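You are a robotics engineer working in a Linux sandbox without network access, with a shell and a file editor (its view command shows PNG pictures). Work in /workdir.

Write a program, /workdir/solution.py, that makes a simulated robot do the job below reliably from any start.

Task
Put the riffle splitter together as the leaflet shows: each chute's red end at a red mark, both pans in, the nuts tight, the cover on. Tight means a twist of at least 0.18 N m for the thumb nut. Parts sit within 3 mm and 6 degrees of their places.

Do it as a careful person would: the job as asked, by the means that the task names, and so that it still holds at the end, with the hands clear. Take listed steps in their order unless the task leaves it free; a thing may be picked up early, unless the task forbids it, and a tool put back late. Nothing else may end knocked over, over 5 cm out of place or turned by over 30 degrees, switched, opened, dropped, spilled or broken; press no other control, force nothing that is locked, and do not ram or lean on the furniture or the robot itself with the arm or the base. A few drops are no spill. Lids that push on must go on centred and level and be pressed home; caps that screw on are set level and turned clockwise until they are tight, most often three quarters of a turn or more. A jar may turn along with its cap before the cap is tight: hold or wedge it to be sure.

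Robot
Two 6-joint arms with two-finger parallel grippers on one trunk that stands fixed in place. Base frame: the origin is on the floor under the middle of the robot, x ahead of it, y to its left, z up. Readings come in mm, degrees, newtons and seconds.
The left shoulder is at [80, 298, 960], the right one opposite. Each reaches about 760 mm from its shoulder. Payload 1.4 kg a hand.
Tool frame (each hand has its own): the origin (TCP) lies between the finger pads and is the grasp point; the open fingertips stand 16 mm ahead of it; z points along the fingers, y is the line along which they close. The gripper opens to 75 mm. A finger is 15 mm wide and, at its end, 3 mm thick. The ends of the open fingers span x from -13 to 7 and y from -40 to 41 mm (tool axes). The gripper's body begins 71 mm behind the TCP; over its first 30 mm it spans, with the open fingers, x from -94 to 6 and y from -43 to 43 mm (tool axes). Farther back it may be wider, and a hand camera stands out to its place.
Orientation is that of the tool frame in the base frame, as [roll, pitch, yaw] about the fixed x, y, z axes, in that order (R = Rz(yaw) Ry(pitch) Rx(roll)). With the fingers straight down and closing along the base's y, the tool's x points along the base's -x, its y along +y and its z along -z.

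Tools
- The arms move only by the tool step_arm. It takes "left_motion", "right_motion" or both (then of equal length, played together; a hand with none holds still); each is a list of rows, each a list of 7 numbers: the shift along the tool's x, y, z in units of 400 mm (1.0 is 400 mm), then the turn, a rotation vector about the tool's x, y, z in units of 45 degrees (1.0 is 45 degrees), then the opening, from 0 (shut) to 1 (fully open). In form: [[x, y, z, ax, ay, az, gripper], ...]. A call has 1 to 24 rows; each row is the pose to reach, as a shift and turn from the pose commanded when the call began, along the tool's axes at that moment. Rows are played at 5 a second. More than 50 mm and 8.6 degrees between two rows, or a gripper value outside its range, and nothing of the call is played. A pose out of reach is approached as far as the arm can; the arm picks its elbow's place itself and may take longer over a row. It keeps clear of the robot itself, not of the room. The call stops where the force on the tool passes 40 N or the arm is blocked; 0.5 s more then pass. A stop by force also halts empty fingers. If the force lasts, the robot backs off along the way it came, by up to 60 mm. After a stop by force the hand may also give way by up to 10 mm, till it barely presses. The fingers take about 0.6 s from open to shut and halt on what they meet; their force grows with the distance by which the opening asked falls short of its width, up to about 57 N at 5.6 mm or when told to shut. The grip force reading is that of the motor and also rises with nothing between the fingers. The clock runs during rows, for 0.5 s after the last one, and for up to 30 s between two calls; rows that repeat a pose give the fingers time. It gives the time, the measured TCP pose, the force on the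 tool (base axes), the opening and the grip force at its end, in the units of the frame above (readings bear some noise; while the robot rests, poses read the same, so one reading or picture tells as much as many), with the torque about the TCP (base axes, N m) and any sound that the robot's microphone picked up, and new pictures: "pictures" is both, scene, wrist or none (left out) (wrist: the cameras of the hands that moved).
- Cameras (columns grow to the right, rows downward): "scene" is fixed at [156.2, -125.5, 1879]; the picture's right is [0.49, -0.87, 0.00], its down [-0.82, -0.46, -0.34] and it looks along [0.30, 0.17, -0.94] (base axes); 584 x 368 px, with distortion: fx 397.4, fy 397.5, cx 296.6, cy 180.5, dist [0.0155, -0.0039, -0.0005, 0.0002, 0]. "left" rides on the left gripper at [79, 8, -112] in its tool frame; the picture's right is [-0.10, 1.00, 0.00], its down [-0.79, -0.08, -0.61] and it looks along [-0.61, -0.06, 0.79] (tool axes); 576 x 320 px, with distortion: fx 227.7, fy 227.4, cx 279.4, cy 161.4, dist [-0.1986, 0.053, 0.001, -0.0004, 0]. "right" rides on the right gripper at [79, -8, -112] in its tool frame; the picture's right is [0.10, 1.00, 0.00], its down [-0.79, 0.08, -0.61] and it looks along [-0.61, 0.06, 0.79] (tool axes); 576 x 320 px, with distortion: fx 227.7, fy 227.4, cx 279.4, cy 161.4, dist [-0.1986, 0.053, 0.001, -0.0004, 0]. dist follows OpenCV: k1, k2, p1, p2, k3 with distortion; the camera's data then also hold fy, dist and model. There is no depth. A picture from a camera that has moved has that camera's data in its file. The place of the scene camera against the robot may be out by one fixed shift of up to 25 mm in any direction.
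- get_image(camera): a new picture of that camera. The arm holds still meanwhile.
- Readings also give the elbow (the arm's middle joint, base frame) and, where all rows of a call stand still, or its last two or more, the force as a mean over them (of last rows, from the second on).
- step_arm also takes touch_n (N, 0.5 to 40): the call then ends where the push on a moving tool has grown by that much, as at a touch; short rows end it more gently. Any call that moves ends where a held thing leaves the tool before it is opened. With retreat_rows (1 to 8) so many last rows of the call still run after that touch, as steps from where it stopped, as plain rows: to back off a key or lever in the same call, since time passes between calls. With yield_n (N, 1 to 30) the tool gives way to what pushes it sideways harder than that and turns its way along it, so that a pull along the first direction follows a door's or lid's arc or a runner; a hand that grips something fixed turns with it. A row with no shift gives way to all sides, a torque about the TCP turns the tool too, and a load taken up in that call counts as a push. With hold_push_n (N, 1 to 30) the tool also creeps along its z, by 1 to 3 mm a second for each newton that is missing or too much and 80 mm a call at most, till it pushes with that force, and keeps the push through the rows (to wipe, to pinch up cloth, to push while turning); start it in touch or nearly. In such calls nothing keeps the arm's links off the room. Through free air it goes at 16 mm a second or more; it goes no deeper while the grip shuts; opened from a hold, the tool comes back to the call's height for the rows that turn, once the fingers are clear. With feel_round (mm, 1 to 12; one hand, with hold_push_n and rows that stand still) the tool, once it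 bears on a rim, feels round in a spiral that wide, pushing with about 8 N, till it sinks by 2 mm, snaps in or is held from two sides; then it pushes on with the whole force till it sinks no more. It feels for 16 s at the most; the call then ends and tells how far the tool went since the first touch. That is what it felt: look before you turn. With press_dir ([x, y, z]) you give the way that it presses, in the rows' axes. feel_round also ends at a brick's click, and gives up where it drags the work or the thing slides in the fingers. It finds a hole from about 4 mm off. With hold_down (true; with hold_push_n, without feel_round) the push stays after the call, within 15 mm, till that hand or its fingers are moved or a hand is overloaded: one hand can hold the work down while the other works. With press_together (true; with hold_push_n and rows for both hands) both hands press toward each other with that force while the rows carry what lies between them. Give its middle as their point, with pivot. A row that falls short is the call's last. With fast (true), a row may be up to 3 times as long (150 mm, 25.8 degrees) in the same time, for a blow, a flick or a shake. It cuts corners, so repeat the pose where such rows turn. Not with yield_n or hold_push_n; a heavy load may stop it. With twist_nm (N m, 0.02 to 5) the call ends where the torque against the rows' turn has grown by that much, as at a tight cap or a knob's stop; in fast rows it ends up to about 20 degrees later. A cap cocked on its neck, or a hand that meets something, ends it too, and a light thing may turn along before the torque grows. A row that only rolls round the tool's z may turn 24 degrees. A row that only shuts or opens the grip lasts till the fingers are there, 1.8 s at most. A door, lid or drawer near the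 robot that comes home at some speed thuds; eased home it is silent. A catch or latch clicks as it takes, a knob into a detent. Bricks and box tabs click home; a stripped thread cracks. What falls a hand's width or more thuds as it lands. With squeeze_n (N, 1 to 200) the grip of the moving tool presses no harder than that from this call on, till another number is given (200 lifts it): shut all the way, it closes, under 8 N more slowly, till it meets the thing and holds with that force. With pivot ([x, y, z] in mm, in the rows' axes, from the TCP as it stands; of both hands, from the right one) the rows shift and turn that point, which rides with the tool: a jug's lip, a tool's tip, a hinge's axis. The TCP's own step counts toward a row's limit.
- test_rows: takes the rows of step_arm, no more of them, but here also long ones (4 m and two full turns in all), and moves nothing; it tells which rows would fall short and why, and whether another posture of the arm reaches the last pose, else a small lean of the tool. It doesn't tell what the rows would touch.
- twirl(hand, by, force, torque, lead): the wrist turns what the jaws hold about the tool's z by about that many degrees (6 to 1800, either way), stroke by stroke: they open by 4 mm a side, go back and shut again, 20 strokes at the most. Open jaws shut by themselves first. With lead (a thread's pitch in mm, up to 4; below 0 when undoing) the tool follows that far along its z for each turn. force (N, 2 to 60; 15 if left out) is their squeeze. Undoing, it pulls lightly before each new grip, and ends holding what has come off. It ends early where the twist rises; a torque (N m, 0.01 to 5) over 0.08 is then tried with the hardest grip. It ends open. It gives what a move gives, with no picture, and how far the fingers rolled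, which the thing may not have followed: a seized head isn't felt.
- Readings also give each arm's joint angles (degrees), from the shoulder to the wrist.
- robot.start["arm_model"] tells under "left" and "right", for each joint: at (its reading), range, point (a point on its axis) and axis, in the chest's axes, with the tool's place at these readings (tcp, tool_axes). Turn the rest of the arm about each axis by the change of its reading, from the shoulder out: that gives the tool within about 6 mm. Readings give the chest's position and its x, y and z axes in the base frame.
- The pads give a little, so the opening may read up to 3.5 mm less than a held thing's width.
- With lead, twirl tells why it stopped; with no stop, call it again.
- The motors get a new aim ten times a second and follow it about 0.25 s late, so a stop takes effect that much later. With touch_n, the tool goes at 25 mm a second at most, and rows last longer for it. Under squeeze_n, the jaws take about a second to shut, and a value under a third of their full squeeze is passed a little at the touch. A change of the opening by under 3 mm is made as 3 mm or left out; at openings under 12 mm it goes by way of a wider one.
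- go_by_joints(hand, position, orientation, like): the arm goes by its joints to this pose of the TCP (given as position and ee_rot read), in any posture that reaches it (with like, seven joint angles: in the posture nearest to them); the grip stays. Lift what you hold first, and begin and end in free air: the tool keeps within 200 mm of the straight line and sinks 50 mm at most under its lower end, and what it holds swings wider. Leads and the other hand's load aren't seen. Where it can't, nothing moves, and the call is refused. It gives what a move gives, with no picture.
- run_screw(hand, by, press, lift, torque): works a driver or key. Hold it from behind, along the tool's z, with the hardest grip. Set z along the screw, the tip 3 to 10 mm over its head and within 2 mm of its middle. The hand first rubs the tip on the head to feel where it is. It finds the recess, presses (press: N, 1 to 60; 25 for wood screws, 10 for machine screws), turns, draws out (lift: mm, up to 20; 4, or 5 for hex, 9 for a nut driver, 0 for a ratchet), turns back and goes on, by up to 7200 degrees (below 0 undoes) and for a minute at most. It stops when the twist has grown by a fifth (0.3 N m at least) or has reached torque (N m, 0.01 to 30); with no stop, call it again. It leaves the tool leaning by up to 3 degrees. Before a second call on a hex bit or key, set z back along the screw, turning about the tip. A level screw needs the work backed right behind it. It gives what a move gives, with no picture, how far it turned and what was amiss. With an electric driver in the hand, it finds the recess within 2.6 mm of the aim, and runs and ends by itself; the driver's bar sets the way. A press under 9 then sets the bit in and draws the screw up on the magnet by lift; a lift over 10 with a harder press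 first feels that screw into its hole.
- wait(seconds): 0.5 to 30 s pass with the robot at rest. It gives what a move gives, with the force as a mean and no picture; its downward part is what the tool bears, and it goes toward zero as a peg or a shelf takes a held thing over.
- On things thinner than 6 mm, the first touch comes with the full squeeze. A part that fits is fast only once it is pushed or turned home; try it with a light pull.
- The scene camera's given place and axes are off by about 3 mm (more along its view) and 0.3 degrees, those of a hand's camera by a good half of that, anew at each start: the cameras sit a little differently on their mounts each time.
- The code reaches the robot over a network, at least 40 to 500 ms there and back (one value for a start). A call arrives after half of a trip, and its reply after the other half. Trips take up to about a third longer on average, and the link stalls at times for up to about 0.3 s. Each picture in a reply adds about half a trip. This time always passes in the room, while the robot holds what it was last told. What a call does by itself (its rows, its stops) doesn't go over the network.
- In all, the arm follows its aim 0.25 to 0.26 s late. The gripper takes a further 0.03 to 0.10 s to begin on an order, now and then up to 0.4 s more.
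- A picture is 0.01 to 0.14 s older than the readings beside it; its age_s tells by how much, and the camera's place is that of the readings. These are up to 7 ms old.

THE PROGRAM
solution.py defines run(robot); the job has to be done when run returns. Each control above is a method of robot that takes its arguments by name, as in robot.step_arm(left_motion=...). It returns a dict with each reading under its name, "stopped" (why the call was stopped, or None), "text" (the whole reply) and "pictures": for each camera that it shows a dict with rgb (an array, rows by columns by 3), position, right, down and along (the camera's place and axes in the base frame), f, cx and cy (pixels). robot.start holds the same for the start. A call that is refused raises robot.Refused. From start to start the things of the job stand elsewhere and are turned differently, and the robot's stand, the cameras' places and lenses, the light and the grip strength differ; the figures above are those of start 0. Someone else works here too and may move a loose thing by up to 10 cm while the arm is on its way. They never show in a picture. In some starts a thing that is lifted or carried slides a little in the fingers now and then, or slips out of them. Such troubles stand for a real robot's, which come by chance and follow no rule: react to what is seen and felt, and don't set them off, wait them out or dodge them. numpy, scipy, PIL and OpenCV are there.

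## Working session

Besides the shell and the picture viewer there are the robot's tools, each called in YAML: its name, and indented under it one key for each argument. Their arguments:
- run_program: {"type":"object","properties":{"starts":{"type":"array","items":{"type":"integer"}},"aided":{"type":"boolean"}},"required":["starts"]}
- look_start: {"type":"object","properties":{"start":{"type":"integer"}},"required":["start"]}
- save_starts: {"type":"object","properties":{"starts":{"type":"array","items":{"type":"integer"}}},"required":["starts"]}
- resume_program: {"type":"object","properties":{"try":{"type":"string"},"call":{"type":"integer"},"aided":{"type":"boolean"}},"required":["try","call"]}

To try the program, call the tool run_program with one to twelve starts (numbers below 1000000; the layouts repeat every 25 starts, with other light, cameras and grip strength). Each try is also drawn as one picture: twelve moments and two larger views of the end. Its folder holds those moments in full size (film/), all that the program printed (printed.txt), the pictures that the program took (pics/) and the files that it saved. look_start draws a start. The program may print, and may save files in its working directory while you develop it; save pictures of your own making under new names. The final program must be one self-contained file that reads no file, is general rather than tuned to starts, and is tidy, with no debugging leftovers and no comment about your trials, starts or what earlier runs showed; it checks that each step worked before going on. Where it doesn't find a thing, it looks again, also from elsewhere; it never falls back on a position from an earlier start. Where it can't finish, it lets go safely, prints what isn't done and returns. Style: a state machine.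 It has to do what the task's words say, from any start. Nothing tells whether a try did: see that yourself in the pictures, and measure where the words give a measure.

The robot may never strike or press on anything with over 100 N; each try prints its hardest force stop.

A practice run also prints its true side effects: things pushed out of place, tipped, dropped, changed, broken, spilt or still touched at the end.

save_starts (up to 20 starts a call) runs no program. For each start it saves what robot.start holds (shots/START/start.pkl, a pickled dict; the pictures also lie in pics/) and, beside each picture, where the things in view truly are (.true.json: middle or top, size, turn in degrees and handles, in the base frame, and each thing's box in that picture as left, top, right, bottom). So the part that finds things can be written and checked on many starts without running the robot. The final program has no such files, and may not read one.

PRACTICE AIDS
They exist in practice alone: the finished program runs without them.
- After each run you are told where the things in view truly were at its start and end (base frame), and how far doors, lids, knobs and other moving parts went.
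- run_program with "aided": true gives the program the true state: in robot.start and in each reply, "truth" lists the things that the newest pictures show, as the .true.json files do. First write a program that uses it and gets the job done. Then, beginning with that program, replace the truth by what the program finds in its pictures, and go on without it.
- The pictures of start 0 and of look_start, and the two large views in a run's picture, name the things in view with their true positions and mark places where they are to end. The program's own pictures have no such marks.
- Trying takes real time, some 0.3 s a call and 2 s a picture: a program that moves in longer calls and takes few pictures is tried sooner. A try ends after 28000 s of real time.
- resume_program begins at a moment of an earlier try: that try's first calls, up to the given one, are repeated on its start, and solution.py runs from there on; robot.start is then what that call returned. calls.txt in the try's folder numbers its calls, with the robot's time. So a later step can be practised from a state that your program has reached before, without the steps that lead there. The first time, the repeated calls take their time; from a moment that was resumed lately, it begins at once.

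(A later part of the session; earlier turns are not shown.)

```bash
cd /workdir && cat src/k_hands.py src/l_nuts.py
```

```text
# ---------------------------------------------------------------- handling the parts

SLOP = dict(chute=(.3, 1.5, .3), pan=(2, 1.5, 1), hopper=(3, 1.5, 1), nut=(.5, 3, .5), cover=(1, 2, 1.5))   # degrees in the fingers
SWEEPS = ((3.5, 6), (4.5, 8), (3, 5), (5, 9), (4, 7), (6, 9))           # how far to rub, slowly one way and fast the other
PAN_SWINGS = ((5, 9), (8, 13), (3, 11), (10, 15))                     # how far outward a pan starts, and how far inward it is led
UNLIMITED = 200                                                       # the squeeze that stands for the full one


class Hands(Eyes):
    """Takes parts, sets them down and fits them, watching each through the hand's camera."""

    def confirm(self, arm, part):
        """Makes sure that a part is still where it was seen."""
        part.unsettle(RESTING * 9)
        view = self.look(arm)
        self.refit(part, view, arm, spread(6, 6, .1, .1, .1, 8), DOUBTFUL[part.kind] + 0.05)
        self.review(arm, view)
        strict = part.shown > 60 and not part.holder and self.losses[part.kind] < 3
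        if part in self.belief.parts and part.shown > 16 and part.match < DOUBTFUL[part.kind] / (1 if strict else 2):
            self.lose(part, arm)
        if part not in self.belief.parts:
            raise Trouble('the %s is not where it was' % part.kind)
        return view

    def examine(self, chute, least):
        """Looks at a fallen chute from several sides: where its red corner is, and whether its open top or its red end is up."""
        arm = min(self.arms, key=lambda arm: abs(chute.pose[1, 3] - 300 * arm.sign))
        votes, opened = np.array([0.2, 0, 0, 0]), []
        self.use(arm)
        for yaw, lean in SECOND_LOOKS:
            arm.travel(arm.viewpoint(apply(chute.pose, chute.shape.middle), yaw * arm.sign, lean, 80), 0, look=True)
            view = self.confirm(arm, chute)
            votes = tell_corner(chute, view, arm.camera()[0], votes)
            upright = min(chute.pose, chute.pose @ FLIP, key=tilt_of)
            if tilt_of(upright) < 20:
                opened += filter(None, [openness(self.belief, view, arm.camera()[0], upright)])
        note('  examined', votes, round(tilt_of(upright)), np.array(opened))  # DEV
        if opened and np.median(opened) > least:
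            chute.shape = SHAPES['chute']
        chute.put(None, upright @ FLIP if opened and chute.shape is SHAPES['toppled'] else upright, 0)
        chute.unsettle(TUMBLED / 9)

    def look_at_load(self, arm, watcher=None, slide=1.0):
        """Looks at a held part, which may have slid between the pads."""
        load = arm.load()
        if not arm.gripping():
            raise Trouble('the %s has slipped' % load.kind)
        load.unsettle(spread(slide, .05, slide, *np.multiply(SLOP[load.kind], (1, min(1, 2 * slide), min(1, 2 * slide)))))
        view = self.look(watcher or arm)
        if not watcher:
            self.refit(load, view, arm, spread(4, .05, 4, .5, 7, .5), max(0.5, DOUBTFUL[load.kind]))
        note('  held', gap(SAME, arm.grip.pose @ load.pose).round(1), load.shown, load.match)  # DEV
        truth(self, load)  # DEV

    def take(self, part, arm, grip):
        guide, seen = Guide(arm, arm, SAME, part, (2, 1.2, 1.5, 1.5, 2.5, 1.5)), part.where()

        def above(height):
            return inv(part.where()) @ shift(z=height) @ part.where() @ grip.pose

        self.use(arm)
        arm.travel(guide.tool(above(HOVER)), grip.opening, look=True)
        self.confirm(arm, part)
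        if np.abs(gap(seen, part.where())).max() > 14:
            raise Trouble('the %s has been moved' % part.kind)
        guide.settle(above(HOVER), (14, 14, 18, 9, 9, 9), 2)
        guide.steer(above(20))
        guide.settle(above(20), (5, 3, 5, 4, 5, 4), 2)
        guide.steer(grip.pose, look=True)
        self.look(arm)
        guide.settle(grip.pose, (2.5, 2.5, 2.5, 2.5, 4, 2.5), 3)
        miss = guide.miss(grip.pose)
        arm.grip = grip
        arm.fingers(0, squeeze_n=UNLIMITED)
        note('  take', miss.round(1), 'width', arm.width, part.shown, part.match)  # DEV
        if not arm.gripping():
            arm.fingers(grip.opening)
            part.unsettle(spread(8, 8, 0, 0, 0, 10))
            raise Trouble('the fingers missed the %s' % part.kind)
        tool = grip.pose @ shift(y=-grip.aside) @ nudge(SAME, -miss * (1, 0, 1, 0, 1, 0))
        part.source, part.seat = part.where(), None
        part.put(arm, arm.where() @ inv(tool), about(tool, spread(1.2, .15, 1.2, *SLOP[part.kind])))
        arm.rise(HOVER, look=True)
        self.look_at_load(arm, slide=0.5)

    def let_go(self, arm, opening, holder, pose, doubt):
        """Opens the fingers and lifts them off; the part is expected at pose on its new holder."""
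        part = arm.load()
        arm.fingers(opening)
        part.put(holder, holder.where() @ pose if holder else pose, doubt)
        if holder:
            self.unchecked.append(part)
        arm.rise(HOVER, look=True)

    def set_down(self, move):
        arm, place = move.arm, shift(*move.goal[:3, 3])
        guide = Guide(arm, move.part, inv(move.goal) @ place, Part(self.belief, None, place, None), (2, 2, 1, 1, 1, 2))
        self.use(arm)
        arm.travel(guide.tool(shift(z=HOVER)), look=True)
        self.look_at_load(arm, slide=2)
        guide.steer(shift(z=9))
        guide.settle(shift(z=6), (4, 4, 4, 2.5, 2.5, 4), 2)
        guide.steer(shift(z=-2.5), free=False)
        note('  down', guide.miss(SAME).round(1))  # DEV
        rest = place @ flat(*guide.where()[:2, 3], 0, yaw_of(guide.where())) @ inv(guide.point)
        self.let_go(arm, move.grip.opening, None, rest, about(guide.point, ON_BENCH))
        self.confirm(arm, move.part)

    def guide_load(self, move, point, tolerance):
        """A guide for that point of the load which is to end at point on the frame."""
        return Guide(move.arm, move.part, inv(move.goal) @ shift(*point), self.frame, tolerance)

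    def bring(self, guide, goal):
        """Carries the load to goal over the frame, and looks at both."""
        self.use(guide.arm)
        guide.arm.travel(guide.tool(goal), look=True)
        self.look_at_load(guide.arm, slide=2)
        if self.frame.match < 0.25 < self.frame.shown / 160:
            self.belief.loosen(self.frame.index, spread(15, 15, 0, 0, 0, 4))
            guide.arm.fixed = False
            raise Trouble('the frame is not where it was')

    def fit_chute(self, move):
        """Dips the chute's near corner into the slot, then levels it, and lets it drop the last bit."""
        slot = move.goal[1, 3]
        guide = self.guide_load(move, (-CHUTE_END, slot, SLOT_FLOOR), (1.3, .4, 1.8, 1, 2, .7))
        gate = -1.5 * np.sign(slot) * (abs(slot) > 4 * SLOT_PITCH)          # a tower stands close by each end slot

        def at(x, y, z, pitch=10):
            return shift(x - CHUTE_END, slot + y, z) @ ry(-pitch)

        self.bring(guide, at(3, gate, 128))
        for _, sweep in SWEEPS:
            if guide.height() > SHELF_TOP - 6:
                guide.settle(at(3, gate, 120), (5, 1.4 if gate else 2.4, 10, 3, 4, 2.5), 4)
                guide.steer(at(3, gate, 99), free=False)
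                guide.rub(lambda x, y: at(3, gate + y, SHELF_TOP - 3), (0, sweep), SHELF_TOP - 6, 1)
            if guide.height() < SHELF_TOP - 6:
                guide.settle(at(3, 0, 97), (2.2, .7, 3.5, 1.5, 3, 1), 3)
                guide.steer(at(3, 0, 83), free=False)
                guide.rub(lambda x, y: at(3 + x, y, RAIL_TOP - 3), (3, sweep), RAIL_TOP - 4, 1)
                note('  dip', guide.miss(at(3, 0, 82)).round(1))  # DEV
            if guide.height() < RAIL_TOP - 3:
                guide.steer(at(-3, 0, 82, 8), free=False)
                guide.steer(at(-2, 0, 76, 0), free=False)
                note('  level', guide.miss(at(-2, 0, 76, 0)).round(1))  # DEV
                if apply(guide.where(), 2 * CHUTE_END * EX)[2] < RAIL_TOP - 5.5:
                    return self.let_go(move.arm, move.grip.width + 9, self.frame, move.goal, spread(1, 1, 3, 2, 2, 1))
            move.arm.glide(guide.tool(at(3, gate, max(guide.height() + 9, 102))), look=True)
            self.look_at_load(move.arm)
        raise Trouble('the chute does not go into its slot')

    def fit_pan(self, move):
        """Rests the pan's front on the bay's outer rim and slides it in against the inner one; then the same with its held end."""
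        arm, end, back = move.arm, grip_end(move.goal, move.grip), max(move.along, PAN_BACK)
        guide = self.guide_load(move, move.goal[:3, 3] - end * PAN_END * EY, (1, 1, 1.5, .8, 1.5, .6))

        def at(*station):
            return pan_pose(move.goal, end, *station) @ guide.point

        def highest(y):
            return apply(guide.where(), corners_of((-29, 29), (end * y,), (0,)))[:, 2].max()

        self.bring(guide, at(10, 10, back, 30, 8))
        for out, far in PAN_SWINGS:
            guide.steer(at(out, 4, back + out / 2, 16, 8, 3), look=True)
            self.look_at_load(arm, slide=0.3)
            guide.settle(at(out, 4, back + out / 2, 14, 8, 3), (3, 4, 4, 2.5, 3, 1.5), 2)
            guide.slide([at(out, 4, back + out / 2, 0, 8, 3), at(-far, 3, back, -1, 8, 3), at(-far / 2, 2, back, -2, 8)], look=True)
            self.look_at_load(arm, slide=0.3)
            note('  front', guide.miss(at(0, 0, back, 0, 8)).round(1), round(highest(0) - PLATE_TOP, 1))  # DEV
            if highest(0) < RIM_TOP - 3:
                break
        else:
            raise Trouble('the pan does not go into its bay')
        y, slope = move.along or -8, pan_slope(move.along)
        for out, far in PAN_SWINGS:
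            guide.slide([at(-1, out / 2, y, -1, max(slope + 2, 5)), at(-1, out / 2, y, -1, slope - 0.5, 2), at(-3, -far, y, -1, slope - 0.7, 2),
                         at(-2, -3, y, -2, slope - 0.7), at(0, 0, move.along, -1, slope)], look=True)
            self.look_at_load(arm, slide=0.3)
            note('  rear', guide.miss(at(0, 0, move.along, 0, slope)).round(1), round(highest(0) - PLATE_TOP, 1), round(highest(2 * PAN_END) - PLATE_TOP, 1))  # DEV
            if move.along or highest(2 * PAN_END) < RIM_TOP - 3:
                break
        rest = pan_pose(move.goal, end, y=end * (guide.where() @ inv(guide.point))[1, 3] if move.along else 0, slope=slope)
        self.let_go(arm, move.grip.width + RELEASE, self.frame, rest, spread(1.5, 2.5, 2, 1.5, 2.5, 1))

    def push_pan(self, pan, goal, end, push):
        """Pushes a pan along its bay with the fingertips until it drops in."""
        arm = push.arm
        guide = Guide(arm, arm, push.tip, self.frame, (.8, .8, 1.5, 3, 3, 3))

        def at(back, up=0):
            return push.place @ shift(0, end * back, up)

        self.use(arm)
        arm.travel(guide.tool(at(end * pan.pose[1, 3] + 12, HOVER)), PUSH_OPENING, look=True)
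        self.look(arm)
        guide.steer(at(end * pan.pose[1, 3] + 12, 15))
        guide.settle(at(end * pan.pose[1, 3] + 8), (2, 5, 3, 5, 5, 5), 3)
        self.unchecked.append(pan)
        for along in (40, 10, 0, -1.5, -3, -5):
            if along < end * pan.pose[1, 3] - 1.5:
                arm.glide(guide.tool(at(along)), 3, free=False, look=True)
                reached = min(end * (guide.where()[1, 3] - push.place[1, 3]), end * pan.pose[1, 3])
                pose = pan_pose(goal, end, y=max(reached, -2), slope=pan_slope(reached))
                pan.put(self.frame, self.frame.where() @ pose, spread(2, 2.5, 1.5, 1, 1, 1.2))
                self.look(arm)
                note('  pushed', along, round(reached, 1), gap(goal, pan.pose).round(1), pan.shown, pan.match)  # DEV
                truth(self, pan)  # DEV
        arm.glide(guide.tool(at(14, 4)))
        arm.rise(HOVER, look=True)

    def thread(self, guide, at, sweep):
        """Lowers a hole of the load over a stud, along at(z, x, y); says whether it is on."""
        guide.steer(at(STUD_TOP + 8), look=True)
        self.look_at_load(guide.arm, slide=0.3)
        guide.settle(at(STUD_TOP + 4), 2 * guide.tolerance, 4)
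        guide.steer(at(STUD_TOP - 6), free=False)
        guide.rub(lambda x, y: at(STUD_TOP - 2, x, y), sweep, STUD_TOP - 6)
        guide.steer(at(STUD_TOP - 11), free=False, look=True)
        self.look_at_load(guide.arm, slide=0.3)
        note('  on stud', guide.miss(at(STUD_TOP)).round(1))  # DEV
        return self.on_stud(guide)

    @staticmethod
    def on_stud(guide):
        x, y, z = guide.where()[:3, 3]
        return z < STUD_TOP - 4.3 and np.hypot(x, abs(y) - STUD_Y) < 6

    def fit_hopper(self, move):
        """Threads the near ear onto its stud, then swings the far ear onto the other while the free hand watches."""
        arm, end = move.arm, grip_end(move.goal, move.grip)
        watcher = next(other for other in self.arms if other is not arm)
        near, far = (self.guide_load(move, (0, k * STUD_Y, SHELF_TOP), tolerance)
                     for k, tolerance in ((end, (.45, .45, 1.5, .6, .8, .6)), (-end, (.6, 1.5, 1.5, .6, .8, .3))))

        def at(z, x=0, y=0, slope=4.5, yaw=0):
            return shift(x, end * STUD_Y + y, z) @ rz(yaw) @ rx(-end * slope)

        def beyond(slope, x=0, y=0):
            return at(119, 0, y, slope, np.degrees(end * x / (2 * STUD_Y))) @ shift(y=-2 * end * STUD_Y)

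        self.bring(near, at(150))
        self.look_at(watcher, apply(self.frame.where(), (0, -end * STUD_Y, STUD_TOP)), 40 * end, 24, 70)
        for slow, fast in 2 * SWEEPS:
            if not (self.on_stud(near) or self.thread(near, at, (slow, fast))):
                continue
            for _ in range(3):
                self.look_at_load(arm, watcher, 0.1)
                note('  far ear', far.miss(beyond(4)).round(1))  # DEV
                if np.all(np.abs(far.miss(beyond(4))[[0, 2, 4]]) < (2.5, 6, 2.5)):
                    break
                far.steer(beyond(4), free=False)
            far.steer(beyond(1), free=False)
            far.rub(lambda y, x: beyond(2, x, y), (slow, 1.6 * fast), STUD_TOP - 7)
            far.steer(beyond(0), free=False)
            self.look_at_load(arm, watcher, 0.1)
            note('  far in', far.miss(beyond(0)).round(1), near.height())  # DEV
            if self.on_stud(far) and self.on_stud(near):
                break
        else:
            raise Trouble('the hopper does not go onto the studs')
        near.steer(at(SHELF_TOP - 2, slope=0), free=False)
        self.let_go(arm, move.grip.width + RELEASE, self.frame, move.goal, spread(1, 1, 3, 1, 2, .5))
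        self.look(watcher)

    def fit_nut(self, move):
        """Lowers the nut over its stud until it rests on the thread."""
        guide = self.guide_load(move, move.goal[:3, 3], (.45, .45, 1.5, 1.2, 1.2, 4))

        def at(z, x=0, y=0):
            return shift(x, move.goal[1, 3] + y, z)

        self.bring(guide, at(160))
        if not any(self.thread(guide, at, sweep) for sweep in 2 * SWEEPS):
            raise Trouble('the nut does not go onto its stud')
        self.let_go(move.arm, move.grip.width + RELEASE, self.frame, move.goal, spread(1, 1, 3, 2, 2, .1))

    def fit_cover(self, move):
        """Dips one corner of the cover's plug into the hopper, slides it into the hopper's corner, and levels it."""
        arm, whole = move.arm, self.guide_load(move, move.goal[:3, 3], (.5, .5, 1.5, .5, .8, .4))
        self.bring(whole, shift(z=COVER_SEAT + HOVER))
        for (i, j), sweep in zip(2 * ((-1, -1), (-1, 1), (1, -1), (1, 1)), SWEEPS):
            corner = self.guide_load(move, (i * PLUG[0], j * PLUG[1], COVER_SEAT), (1.2, 1.2, 1.5, .6, 1, .4))

            def at(out, z, slant):
                return shift(i * (PLUG[0] + out), j * (PLUG[1] + out), COVER_SEAT + z) @ ry(5 * i * slant) @ rx(-2.5 * j * slant)

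            corner.steer(at(-5, 17, 1), look=True)
            self.look_at_load(arm, slide=0.3)
            corner.settle(at(-5, 13, 1), (2.5, 2.5, 3, 1.2, 2, .7), 3)
            corner.steer(at(-5, 1, 1), free=False)
            corner.steer(at(7, 1, 1), free=False)
            corner.steer(at(5, -3, 0), free=False)
            note('  corner', corner.miss(at(0, 0, 0)).round(1), whole.height())  # DEV
            whole.rub(lambda x, y: shift(x, y, COVER_SEAT), sweep, COVER_SEAT + 1)
            whole.steer(shift(z=COVER_SEAT - 4), free=False, look=True)
            self.look_at_load(arm, slide=0.3)
            note('  cover', whole.miss(shift(z=COVER_SEAT)).round(1))  # DEV
            if whole.height() < COVER_SEAT + 2.8 and lift(move.part.shape, whole.where()) < COVER_SEAT + 5.5:
                break
        self.let_go(arm, move.grip.width + RELEASE, self.frame, move.goal, spread(2, 2, 3, 1, 2, 1))


# ---------------------------------------------------------------- tightening a nut

NUT_OPENING = 38.0
LIGHT, FIRM, HARDEST = 18, 45, 60                       # squeezes in N; a light grip slips on a nut that is down
TIGHT, TIGHT_ENOUGH = 0.3, 0.24                         # N m beyond the joints' friction; the task asks for 0.18
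PITCH = 1.0


class Wrench:
    """Turns a nut down clockwise, stroke by stroke, and proves it tight."""

    def __init__(self, eyes, nut):
        self.eyes, self.nut, self.stud = eyes, nut, shift(y=np.sign(nut.pose[1, 3]) * STUD_Y)
        self.arm, self.lean, self.yaws = max((self.stroke(arm, lean) for arm in eyes.arms for lean in (10, 18, 25, 32, 40, 47)),
                                             key=lambda way: min(len(way[2]), 11) - way[1] / 100)
        if len(self.yaws) < 4:
            raise Trouble('there is no room to turn the nut')
        self.guide = Guide(self.arm, self.arm, SAME, eyes.frame, (1.5, 1.5, 1.5, 2, 2, 3))
        note('strokes', self.arm.side, self.lean, self.yaws[0], self.yaws[-1])  # DEV

    def hand(self, z, yaw, lean=None):
        return self.stud @ shift(z=z) @ round_hold(5, yaw, lean or self.lean)

    def stroke(self, arm, lean):
        """The longest run of turns that this arm can make round the nut at this lean."""
        obstacles, best, run = self.eyes.belief.walls + [(part.shape, part.where()) for part in self.eyes.belief.parts
                                                         if part is not self.nut], [], []
        for yaw in range(130, -131, -10):
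            pose = self.eyes.frame.where() @ self.hand(NUT_SEAT - 0.6, yaw, lean)
            free = (arm.room(pose) > 5 and arm.room(shift(z=HOVER) @ pose) > 3
                    and clearance(hand_pieces(arm.sign, pose, NUT_OPENING), obstacles, 4) > 3)
            run = run + [yaw] if free else []
            best = max(best, run, key=len)
        return arm, lean, best

    def height(self):
        """Looks how far down the nut is."""
        self.eyes.belief.loosen(self.nut.index, spread(.1, .1, .8, .1, .1, 0))
        self.eyes.look(self.arm)
        if self.nut.match < 0.2:
            raise Trouble('the nut is not on its stud')
        return self.nut.pose[2, 3]

    def twist(self, z, yaws, squeeze, look=False):
        """One stroke and the way back; gives the twist felt at its end, and whether the fingers kept their hold."""
        arm, options = self.arm, dict(fingers=0, squeeze_n=squeeze) if squeeze else {}
        self.guide.settle(self.hand(z, yaws[0]), (2.5, 2.5, 2.5, 3, 3, 6), 3)
        with suppress(Stopped):
            self.guide.trace([self.hand(z - 1.5, yaw) for yaw in yaws[1:]], free=False, **options)
        moment, miss = arm.reply[arm.side + '_moment'][2], self.guide.miss(self.hand(z, yaws[-1]))
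        held = not arm.reply['stopped'] and 23.5 < arm.width < 28 and abs(miss[0]) < 3.5
        note('  twist', squeeze, round(z, 1), moment, arm.width, miss.round(1))  # DEV
        turned = [yaw for yaw in yaws[:-1] if yaw > yaws[-1] + np.linalg.norm(miss[3:])]
        if arm.reply['stopped']:
            with suppress(Stopped):
                arm.fingers(NUT_OPENING)
        self.guide.trace([self.hand(z, yaw) for yaw in turned[::-1] or yaws[:1]], fingers=NUT_OPENING, look=look)
        return moment, held

    def prove(self, z):
        """Short firm strokes; says whether the nut bears their twist."""
        middle, best = self.yaws[len(self.yaws) // 2], 0.0
        short = np.linspace(middle + 10, middle - 10, 6)
        self.guide.trace([self.hand(z, yaw) for yaw in self.yaws if yaw > middle])
        idle = self.twist(z, short, 0)[0]
        for squeeze in (FIRM, HARDEST, HARDEST, HARDEST):
            moment, held = self.twist(z, short, squeeze)
            best = max(best, moment - idle)
            if best > TIGHT or held and moment - idle < 0.12:
                break
        if best < TIGHT_ENOUGH:
            self.guide.trace([self.hand(z, yaw) for yaw in self.yaws[::-1] if yaw > middle])
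        return best >= TIGHT_ENOUGH

    def tighten(self):
        arm, z, span = self.arm, self.nut.pose[2, 3], self.yaws[0] - self.yaws[-1]
        self.eyes.use(arm)
        arm.travel(self.guide.tool(self.hand(z + 25, self.yaws[0])), NUT_OPENING, look=True)
        z, moments, losses = self.height(), [], 0
        self.guide.settle(self.hand(z + 12, self.yaws[0]), (4, 4, 4, 4, 4, 8), 2)
        for count in range(int(10 * 360 / span)):
            look = count % 3 == 2 or z < NUT_SEAT + 1 or losses > 0
            moment, held = self.twist(z, self.yaws, LIGHT, look)
            moments.append(moment)
            z, losses = self.height() if look else z - PITCH * span / 360, 0 if held else losses + 1
            resisting = not held or moment > np.percentile(moments, 30) + 0.07
            if (z < NUT_SEAT + (2 if resisting else 0) or losses > 2) and self.prove(z):
                return arm.rise(HOVER, look=True)
            if losses > 4:
                break
        raise Trouble('the nut does not get tight')
```

```bash
cd /workdir && cat src/g_grips.py src/i_plan.py
```

```text
# ---------------------------------------------------------------- ways to hold each part
# A grip is the tool's pose on the part, the width between the pads, the opening to come with, a cost, whether it will
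# do for fitting the part or only for moving it about the bench, and by how much the fingers push it aside as they close.

Grip = namedtuple('Grip', 'pose width opening cost fitting aside', defaults=[0.0])
FINGERTIP = 16.0


def hold(tip, yaw, lean, roll=0.0):
    """Tool pose with the middle of the fingertips at tip; a lean points the fingers away from the camera."""
    return shift(*tip) @ rz(yaw) @ rx(roll) @ ry(-lean) @ DOWN @ shift(z=-FINGERTIP)


def both_ways(grips):
    return grips + [grip._replace(pose=rz(180) @ grip.pose) for grip in grips]


def chute_grips():
    leans = (-45, -30, -15, 0, 10, 20, 30, 38, 45, 55)
    faces = [Grip(hold((x, 0, 36 + abs(lean) / 8), 0, lean), 14.5, opening, abs(lean - 10) / 30 + abs(x) / 15 + (opening < 30) / 2, True)
             for lean in leans for x in (0, -12) for opening in (34, 26)]
    ends = [Grip(hold((0, 0, 36 + abs(lean) / 8), 90, lean), 52, 68, 1 + abs(lean) / 30, False) for lean in leans]
    on_end = [Grip(shift(z=25) @ ry(way) @ hold((0, 0, 10 + lean / 8), 0, lean), 14.5, 34, 1 + lean / 40, False)
              for way in (90, -90) for lean in (0, 15, 30, 44)]
    on_side = [Grip(shift(z=25) @ rx(90) @ hold((0, 0, lean / 8 - 4), yaw, lean), 51.5, 68, 1 + lean / 40, False)
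               for yaw in range(0, 360, 90) for lean in (0, 15, 30, 44)]
    side_to_upright = [Grip(hold((0, 2, 42), 90, lean), 52, 68, 1.5, False) for lean in (-46, -50)]
    return both_ways(faces + ends + on_end + on_side + side_to_upright)


def pan_grips():
    leans = (0, 8, 15, 22, 30, 38, 45, 52)
    ends = [Grip(hold((x, y, 24), 0, lean), 2, 22, lean / 60 + abs(x) / 30, True)
            for lean in leans for x in (-12, 0, 10, 16) for y in (86.4, -86.4)]
    sides = [Grip(hold((x, y, 24), 90, lean), 2, 22, 0.5 + lean / 60 + abs(y) / 100, False)
             for lean in leans for x in (29, -29) for y in (-60, -30, 0, 30, 60)]
    return both_ways(ends + sides)


def hopper_grips():
    return both_ways([Grip(hold((x, y, 24), 0, lean), 2, 22, abs(lean - 10) / 40 + abs(x) / 30, True)
                      for lean in (0, 10, 18, 26, 34) for x in (0, -12) for y in (93.1, -93.1)])


def round_hold(low, yaw, lean):
    """Tool pose on an upright knob, with the fingertips down to the height low."""
    return rz(yaw) @ hold((lean / 10, 0, low + lean / 8), 0, lean)


def round_grips(low, width):
    return [Grip(round_hold(low, yaw, lean), width, width + 18, abs(lean - 10) / 40, True)
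            for lean in (0, 10, 20, 28, 35, 41, 46, 50) for yaw in range(0, 360, 15)]


def nut_grips():
    """Besides the plain ones, grips that fetch a nut from the end of the reach or from beside something."""
    slants = {(k * roll, -k * aside) for roll, aside in ((0, 0), (0, 7), (7, 0), (7, 7), (7, 12), (11, 7), (14, 3)) for k in (1, -1)}
    return round_grips(4, 26) + [
        Grip(hold((lean / 10, 0, 4 + lean / 8 + roll ** 2 / 70 + abs(roll * aside) / 90), yaw, lean, roll) @ shift(y=aside), 26,
             35 + 2 * abs(aside), 1.5 + (roll / 8) ** 2 + abs(aside) / 10, False, aside)
        for lean in (30, 38, 42, 45, 48, 51) for yaw in range(-24, 25, 4) for roll, aside in sorted(slants)]


GRIPS = dict(chute=chute_grips(), pan=pan_grips(), hopper=hopper_grips(), nut=nut_grips(), cover=round_grips(18, 25))


# ---------------------------------------------------------------- choosing the next move
# A seat is a place on the frame; poses are the ways in which a part may lie in it. A move takes a part
# with one arm and grip to a goal: one of a seat's poses, or (with no seat) a place on the bench from
# which it can be taken anew. A pan may be set down short of its seat by along, and is then pushed home.


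class Seat:
    def __init__(self, name, kind, poses):
        self.name, self.kind, self.poses = name, kind, poses


Move = namedtuple('Move', 'cost part arm grip seat goal along')
Push = namedtuple('Push', 'cost arm tip place tools')    # the fingertips' leading edge, its goal on the frame, the tool's way
HOVER = 36.0
PAN_BACK, PAN_SHORT = 10.0, 78.0
PUSH_OPENING = 6.0
RELEASE = 14.0        # by which the fingers open to let go of a fitted part


def leaflet_steps(far_first):
    """The seats in the leaflet's order; those of one step may be filled in any order."""
    chutes = [[Seat('chute %d' % (i + 1), 'chute', [flat(0, SLOT_PITCH * (4.5 - i), SLOT_FLOOR, 180 * (i % 2))])
               for i in range(first, 10, 2)] for first in ((0, 1) if far_first else (1, 0))]
    pans = [Seat(name, 'pan', [flat(k * BAY_X, 0, PLATE_TOP, yaw) for yaw in (0, 180)]) for name, k in (('far pan', 1), ('near pan', -1))]
    nuts = [Seat(name, 'nut', [flat(0, k * STUD_Y, NUT_LOOSE, yaw) for yaw in range(0, 360, 15)])
            for name, k in (('left nut', 1), ('right nut', -1))]
    hopper, cover = (Seat(kind, kind, [flat(0, 0, z, yaw) for yaw in (0, 180)]) for kind, z in (('hopper', SHELF_TOP), ('cover', COVER_SEAT)))
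    return [pans[:1], pans[1:], *chutes, [hopper], nuts[:1], nuts[1:], [cover]]


def grip_end(goal, grip):
    """1 if the hand is at the left end of a part that lies at goal on the frame, else -1."""
    return 1 if (goal @ grip.pose)[1, 3] > goal[1, 3] else -1


def pan_slope(along):
    """The slope of a pan with its front in the bay and its bottom on the bay's end rim."""
    return np.degrees((RIM_TOP - PLATE_TOP) / (PAN_END + 89 - along)) if along > 2 else 0.0


def pan_pose(goal, end, x=0.0, rear=0.0, y=0.0, z=0.0, slope=0.0, roll=0.0):
    """A pan off goal: its front x outward, y back and z up; its rear end outward by rear and up by slope; its inner side down by roll."""
    side, front = np.sign(goal[0, 3]), goal[:3, 3] - end * PAN_END * EY
    yaw = np.degrees(side * end * (x - rear) / (2 * PAN_END))
    return shift(*front) @ shift(side * x, end * y, z) @ rz(yaw) @ rx(end * slope) @ ry(-side * roll) @ shift(*-front) @ goal


def way_in(kind, goal, end, along):
    """Poses on the frame that a part passes on its way to goal; it is let go in the last one."""
    if kind == 'chute':
        return [shift(3, goal[1, 3], 126) @ ry(-10) @ shift(0, -goal[1, 3], -SLOT_FLOOR + 5) @ goal, shift(z=14) @ goal]
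    if kind == 'pan':
        back = max(along, PAN_BACK)
        return [pan_pose(goal, end, *station) for station in
                ((10, 10, back, 30, 8), (2, 3, back, 0, 8, 3), (0, 0, along, 0, pan_slope(along)))]
    return [shift(z=HOVER) @ goal, goal]


def strain(room, least):
    """The cost of leaving the joints this little room; infinite below least."""
    return np.where(room < least, np.inf, np.clip(9 - room, 0, None) ** 2 / 18)


def from_above(tools):
    return (tools[..., 2, 2] < -0.55) & (np.abs(tools[..., 2, 1]) < 0.4)


def usable(grip, rest):
    """Whether a grip comes from above, and keeps the hand off the bench, when its part rests there in this way."""
    return from_above(rest @ grip.pose) and clearance(hand_pieces(1, rest @ grip.pose, grip.opening)[2:], [], 5) > 4


class Planner:
    """Finds the cheapest move that brings a loose part to, or nearer to, one of some seats."""

    def __init__(self, arms, frame, bench, failures, lenient=False):
        self.margin = 4 - 1.5 * failures['plans']            # mm between the hand's body and other things
        self.arms, self.frame, self.bench, self.failures = arms, frame, bench, failures
        self.belief, self.known = frame.belief, {}
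        self.grips = {kind: grips + [arm.grip._replace(pose=inv(arm.load().pose)) for arm in arms if arm.load() and arm.load().kind == kind]
                      for kind, grips in GRIPS.items()}
        self.movable = [part for part in self.belief.parts if lenient and part.holder is None and part is not frame]

    def squeeze(self, arm, tool, opening, part, fingers=True):
        """The cost of how near the hand comes to things other than part; infinite if too near to one that has to stay."""
        key = (arm, (tool * 100).round().astype(int).tobytes(), opening, part)
            pieces = hand_pieces(arm.sign, tool, opening)
            fixed = [(other.shape, other.where()) for other in self.belief.parts if other is not part and other not in self.movable]
            body = clearance(pieces[2:], self.belief.walls + fixed, 16)
            tips = clearance(pieces[:2], self.belief.walls + fixed, 7) if fingers and body > self.margin else 7
            self.known[key] = (np.inf if body < self.margin or tips < 0.375 * self.margin else
                               (16 - body) ** 2 / 50 + (7 - tips) ** 2 / 15 + 3 * len(self.in_the_way(pieces, part)))

    def in_the_way(self, pieces, part):
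        return [other for other in self.movable if other is not part and clearance(pieces, [(other.shape, other.where())], 4) < 4]

    def reach_costs(self, arm, poses, grips):
        """Costs, as far as the joints go, of each grip on a part at each of these poses."""
        tools = poses[:, None] @ np.array([grip.pose for grip in grips])
        room = np.minimum(arm.room(tools), arm.room(shift(z=HOVER) @ tools) + 1)
        return strain(room * from_above(tools), 2) + [grip.cost for grip in grips]

    def room_cost(self, arm, part, pose, grip):
        return sum(self.squeeze(arm, shift(z=z) @ pose @ grip.pose, grip.opening, part) / share for z, share in ((0, 1), (HOVER, 3)))

    def takes(self, part):
        """Ways (cost, arm, index of the grip) in which the joints could take a part, cheapest first."""
        grips = GRIPS[part.kind]
        if part.holder in self.arms:
            return [(0.0, part.holder, len(grips))]
        costs = [(cost + self.failures[part, arm, id(grip)] + 0.3 * self.failures[part], arm, i) for arm in self.arms
                 for i, (grip, cost) in enumerate(zip(grips, self.reach_costs(arm, part.where()[None], grips)[0])) if cost < np.inf]
        return sorted(costs, key=lambda way: way[0])

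    def take_cost(self, arm, part, grip):
        return 0.0 if part.holder is arm else self.room_cost(arm, part, part.where(), grip)

    def fits(self, seats):
        """Moves without a part, by arm and index of the grip, in which the joints could fill these seats."""
        kind, found = seats[0].kind, defaultdict(list)
        for seat, along in product(seats, (0.0, PAN_SHORT) if kind == 'pan' else (0.0,)):
            for goal, arm, end in product(seat.poses, self.arms, (1, -1)):
                chosen = [(i, grip) for i, grip in enumerate(self.grips[kind]) if grip.fitting and grip_end(goal, grip) == end]
                if not chosen or kind == 'hopper' and end != arm.sign:          # the other hand has to watch the hopper's far end
                    continue
                poses = self.frame.where() @ np.array(way_in(kind, goal, end, along))
                costs = strain(arm.room(poses[:, None] @ np.array([grip.pose for _, grip in chosen])).min(0), 3)
                for (i, grip), cost in zip(chosen, costs + along / 50 + 0.3 * self.failures[seat.name]):
                    if cost < np.inf:
                        found[arm, i].append(Move(cost, None, arm, grip, seat, goal, along))
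        return {key: sorted(moves, key=lambda move: move.cost) for key, moves in found.items()}

    def fit_cost(self, move, part):
        end = grip_end(move.goal, move.grip)
        cost = max(self.squeeze(move.arm, self.frame.where() @ pose @ move.grip.pose, move.grip.width + RELEASE, part, part.kind != 'chute')
                   for pose in way_in(part.kind, move.goal, end, move.along)[1:])
        if move.along and cost < np.inf:
            push = self.pushes(part, move.goal, end, move.along)
            cost += push.cost / 4 if push else np.inf
        return cost

    def pushes(self, pan, goal, end, along):
        """The best way to push a pan home, by the outside of its rear wall or the inside of its front wall, or None."""
        key = (pan, goal[0, 3], end, along)
            walls = ([(end * PAN_END, roll, 33) for roll in (30, 40, 50, 60)]
                     + [(end * (5 - PAN_END), roll, 38) for roll in (-10, 0, 10)])
            ways = []
            for arm, yaw, lean, (y, roll, z), x in product(self.arms, range(-30, 31, 10), range(0, 33, 8), walls, (0, 9)):
                tool = hold((0, 0, 0), end * yaw, lean, -end * roll)
                tips = apply(tool, corners_of((-8, 6.5), (-6, 6), (FINGERTIP,)))
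                lead = tips[end * tips[:, 1] < (end * tips[:, 1]).min() + 1].mean(0)
                place = shift(goal[0, 3] + x * np.sign(goal[0, 3]), y, z)
                poses = np.array([self.frame.where() @ place @ shift(*(end * back * EY - lead)) @ tool for back in (-6, 20, along + 12)])
                cost = strain(arm.room(poses).min(), 3) + abs(yaw) / 60 + x / 20
                ways += [Push(cost, arm, inv(tool) @ shift(*lead), place, poses)] * bool(cost < np.inf)
            ways = [way._replace(cost=way.cost + max(self.squeeze(way.arm, pose, PUSH_OPENING, pan) for pose in way.tools)) for way in ways]
            self.known[key] = min((way for way in ways if way.cost < np.inf), key=lambda way: way.cost, default=None)

    def direct(self, parts, fits):
        sure = [part for part in parts if part.shape is not SHAPES['toppled']]
        options = sorted(((cost + move.cost, part, move) for part in sure for cost, arm, i in self.takes(part)
                          for move in fits.get((arm, i), ())), key=lambda option: option[0])
        best = None
        for cost, part, move in options:
            if best and cost > best.cost:
                break
            cost += self.take_cost(move.arm, part, move.grip)
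            cost += self.fit_cost(move, part) if cost < np.inf else 0
            if cost < (best.cost if best else np.inf):
                best = move._replace(cost=cost, part=part)
        return best

    def spots(self, part, others, rest):
        """Poses on the bench, turned like rest but for the yaw, with free room round them; and their costs."""
        x, y = self.bench.half
        places = apply(self.bench.pose, corners_of(np.arange(30 - x, x, 28), np.arange(30 - y, y, 35), (0,)))
        near = np.min([shape.distance(apply(inv(pose), places + 4 * EZ)) for shape, pose in others], axis=0)
        places = places[near > part.shape.high[:2].min() + 16]
        yaws = (0,) if part.kind == 'nut' else range(0, 360, 20)
        poses = np.array([flat(*place, yaw) @ rest for place in places for yaw in yaws])
        corners = corners_of(*zip(part.shape.low, part.shape.high))
        edge = self.bench.inside(corners @ poses[:, :3, :3].transpose(0, 2, 1) + poses[:, None, :3, 3]).min(1)
        way = sum(np.linalg.norm(poses[:, :2, 3] - other.where()[:2, 3], axis=1) for other in (part, self.frame))
        keep = edge > 14
        return poses[keep], (way / 400 + np.clip(45 - edge, 0, None) / 20)[keep]

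    def staged(self, part, fits, keep_out=(), rest=SAME):
        """A move to a place on the bench from which one of fits can take the part; with no fits, from which it can be set upright."""
        grips = self.grips[part.kind]
        others = [*self.belief.walls, *keep_out] + [(other.shape, other.where()) for other in self.belief.parts if other is not part]
        firsts = [(cost + self.take_cost(arm, part, grips[i]), arm, i) for cost, arm, i in self.takes(part)]
        if fits:
            seconds = [(min((move.cost + self.fit_cost(move, part) for move in moves[:8]), default=np.inf), *key)
                       for key, moves in fits.items()]
        else:
            seconds = firsts if rest is SAME else [(0.0, arm, i) for arm in self.arms for i, grip in enumerate(grips)
                                                   if usable(grip, SAME) and usable(grip, rest)]
        poses, costs = self.spots(part, others, rest)
        tables = []
        for ways in (firsts, seconds):
            ways = [way for way in ways if way[0] < np.inf]
            if not ways or not len(poses):
                return None
            tables.append((ways, np.hstack([cost + self.reach_costs(arm, poses, grips[i:i + 1]) for cost, arm, i in ways])))
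        costs = costs + sum(table.min(1) for _, table in tables)
        best = None
        for n in np.argsort(costs)[:400]:
            if costs[n] >= (best.cost - 0.5 if best else np.inf):
                break
            room = clearance([(part.shape, shift(z=26) @ poses[n])], [(s, shift(z=26) @ T) for s, T in others], 26)
            if room < 13:
                continue
            chosen = [min(((table[n, k] - table[n].min() + self.room_cost(ways[k][1], part, poses[n], grips[ways[k][2]]), k)
                           for k in np.argsort(table[n])[:8] if table[n, k] < np.inf)) for ways, table in tables]
            cost = costs[n] + (26 - room) / 10 + chosen[0][0] + chosen[1][0]
            if cost < (best.cost if best else np.inf):
                _, arm, i = tables[0][0][chosen[0][1]]
                best = Move(cost, part, arm, grips[i], None, poses[n], 0.0)
        return best

    def put_away(self, part):
        """A move that sets a held part down in a free place, or else where it was taken."""
        return self.staged(part, None) or Move(0.0, part, part.holder, self.grips[part.kind][-1], None, part.source, 0.0)

    def toward_upright(self, part):
        """A move that stands a toppled part up anywhere, or else lays it where that can be done."""
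        rest = shift(*apply(part.where(), part.shape.middle) * (-1, -1, 0)) @ part.where()
        return self.staged(part, None) or self.staged(part, None, rest=rest)

    def choose(self, seats, parts):
        fits = self.fits(seats)
        best = self.direct(parts, fits)
        if not fits or best and best.cost < 5:
            return best
        parts = sorted(parts, key=lambda part: min((way[0] for way in self.takes(part)), default=np.inf))
        move = next(filter(None, (self.staged(part, fits) for part in parts)), None)
        return move if move and not (best and best.cost < move.cost + 1.5) else best

    def clearing(self, seats, parts):
        """A move that takes a loose part out of the way of one that brings a part to these seats."""
        lenient = Planner(self.arms, self.frame, self.bench, self.failures, lenient=True)
        move = lenient.choose(seats, parts)
        if not move:
            return None
        poses, end = [move.part.where(), shift(z=HOVER) @ move.part.where()], grip_end(move.goal, move.grip)
        poses += list(self.frame.where() @ way_in(move.part.kind, move.goal, end, move.along)) if move.seat else [move.goal]
        hand = [piece for pose in poses for piece in hand_pieces(move.arm.sign, pose @ move.grip.pose, move.grip.opening)]
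        if move.along:
            push = lenient.pushes(move.part, move.goal, end, move.along)
            hand += [piece for tool in push.tools for piece in hand_pieces(push.arm.sign, tool, PUSH_OPENING)]
        return next(filter(None, (self.staged(part, None, hand) for part in lenient.in_the_way(hand, move.part))), None)

    def next_move(self, seats, spare):
        """The next move toward filling one of seats; an empty spare seat may serve to pass a part from arm to arm."""
        held = [arm.load() for arm in self.arms if arm.load()]
        if held:
            hopeful = held[0].kind == seats[0].kind and self.failures['since the take'] < 3
            return hopeful and self.choose(seats, held) or self.put_away(held[0])
        parts = [part for part in self.belief.parts if part.kind == seats[0].kind and part.seat in (None, *spare)]
        loose = [part for part in parts if not part.seat]
        toppled = (self.toward_upright(part) for part in loose if tilt_of(part.where()) > 45 and TOPPLED[part.kind])
        return (self.choose(seats, parts) or next(filter(None, toppled), None) or self.clearing(seats, parts)
                or (self.choose(spare, loose) if spare and loose == parts else None))
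```

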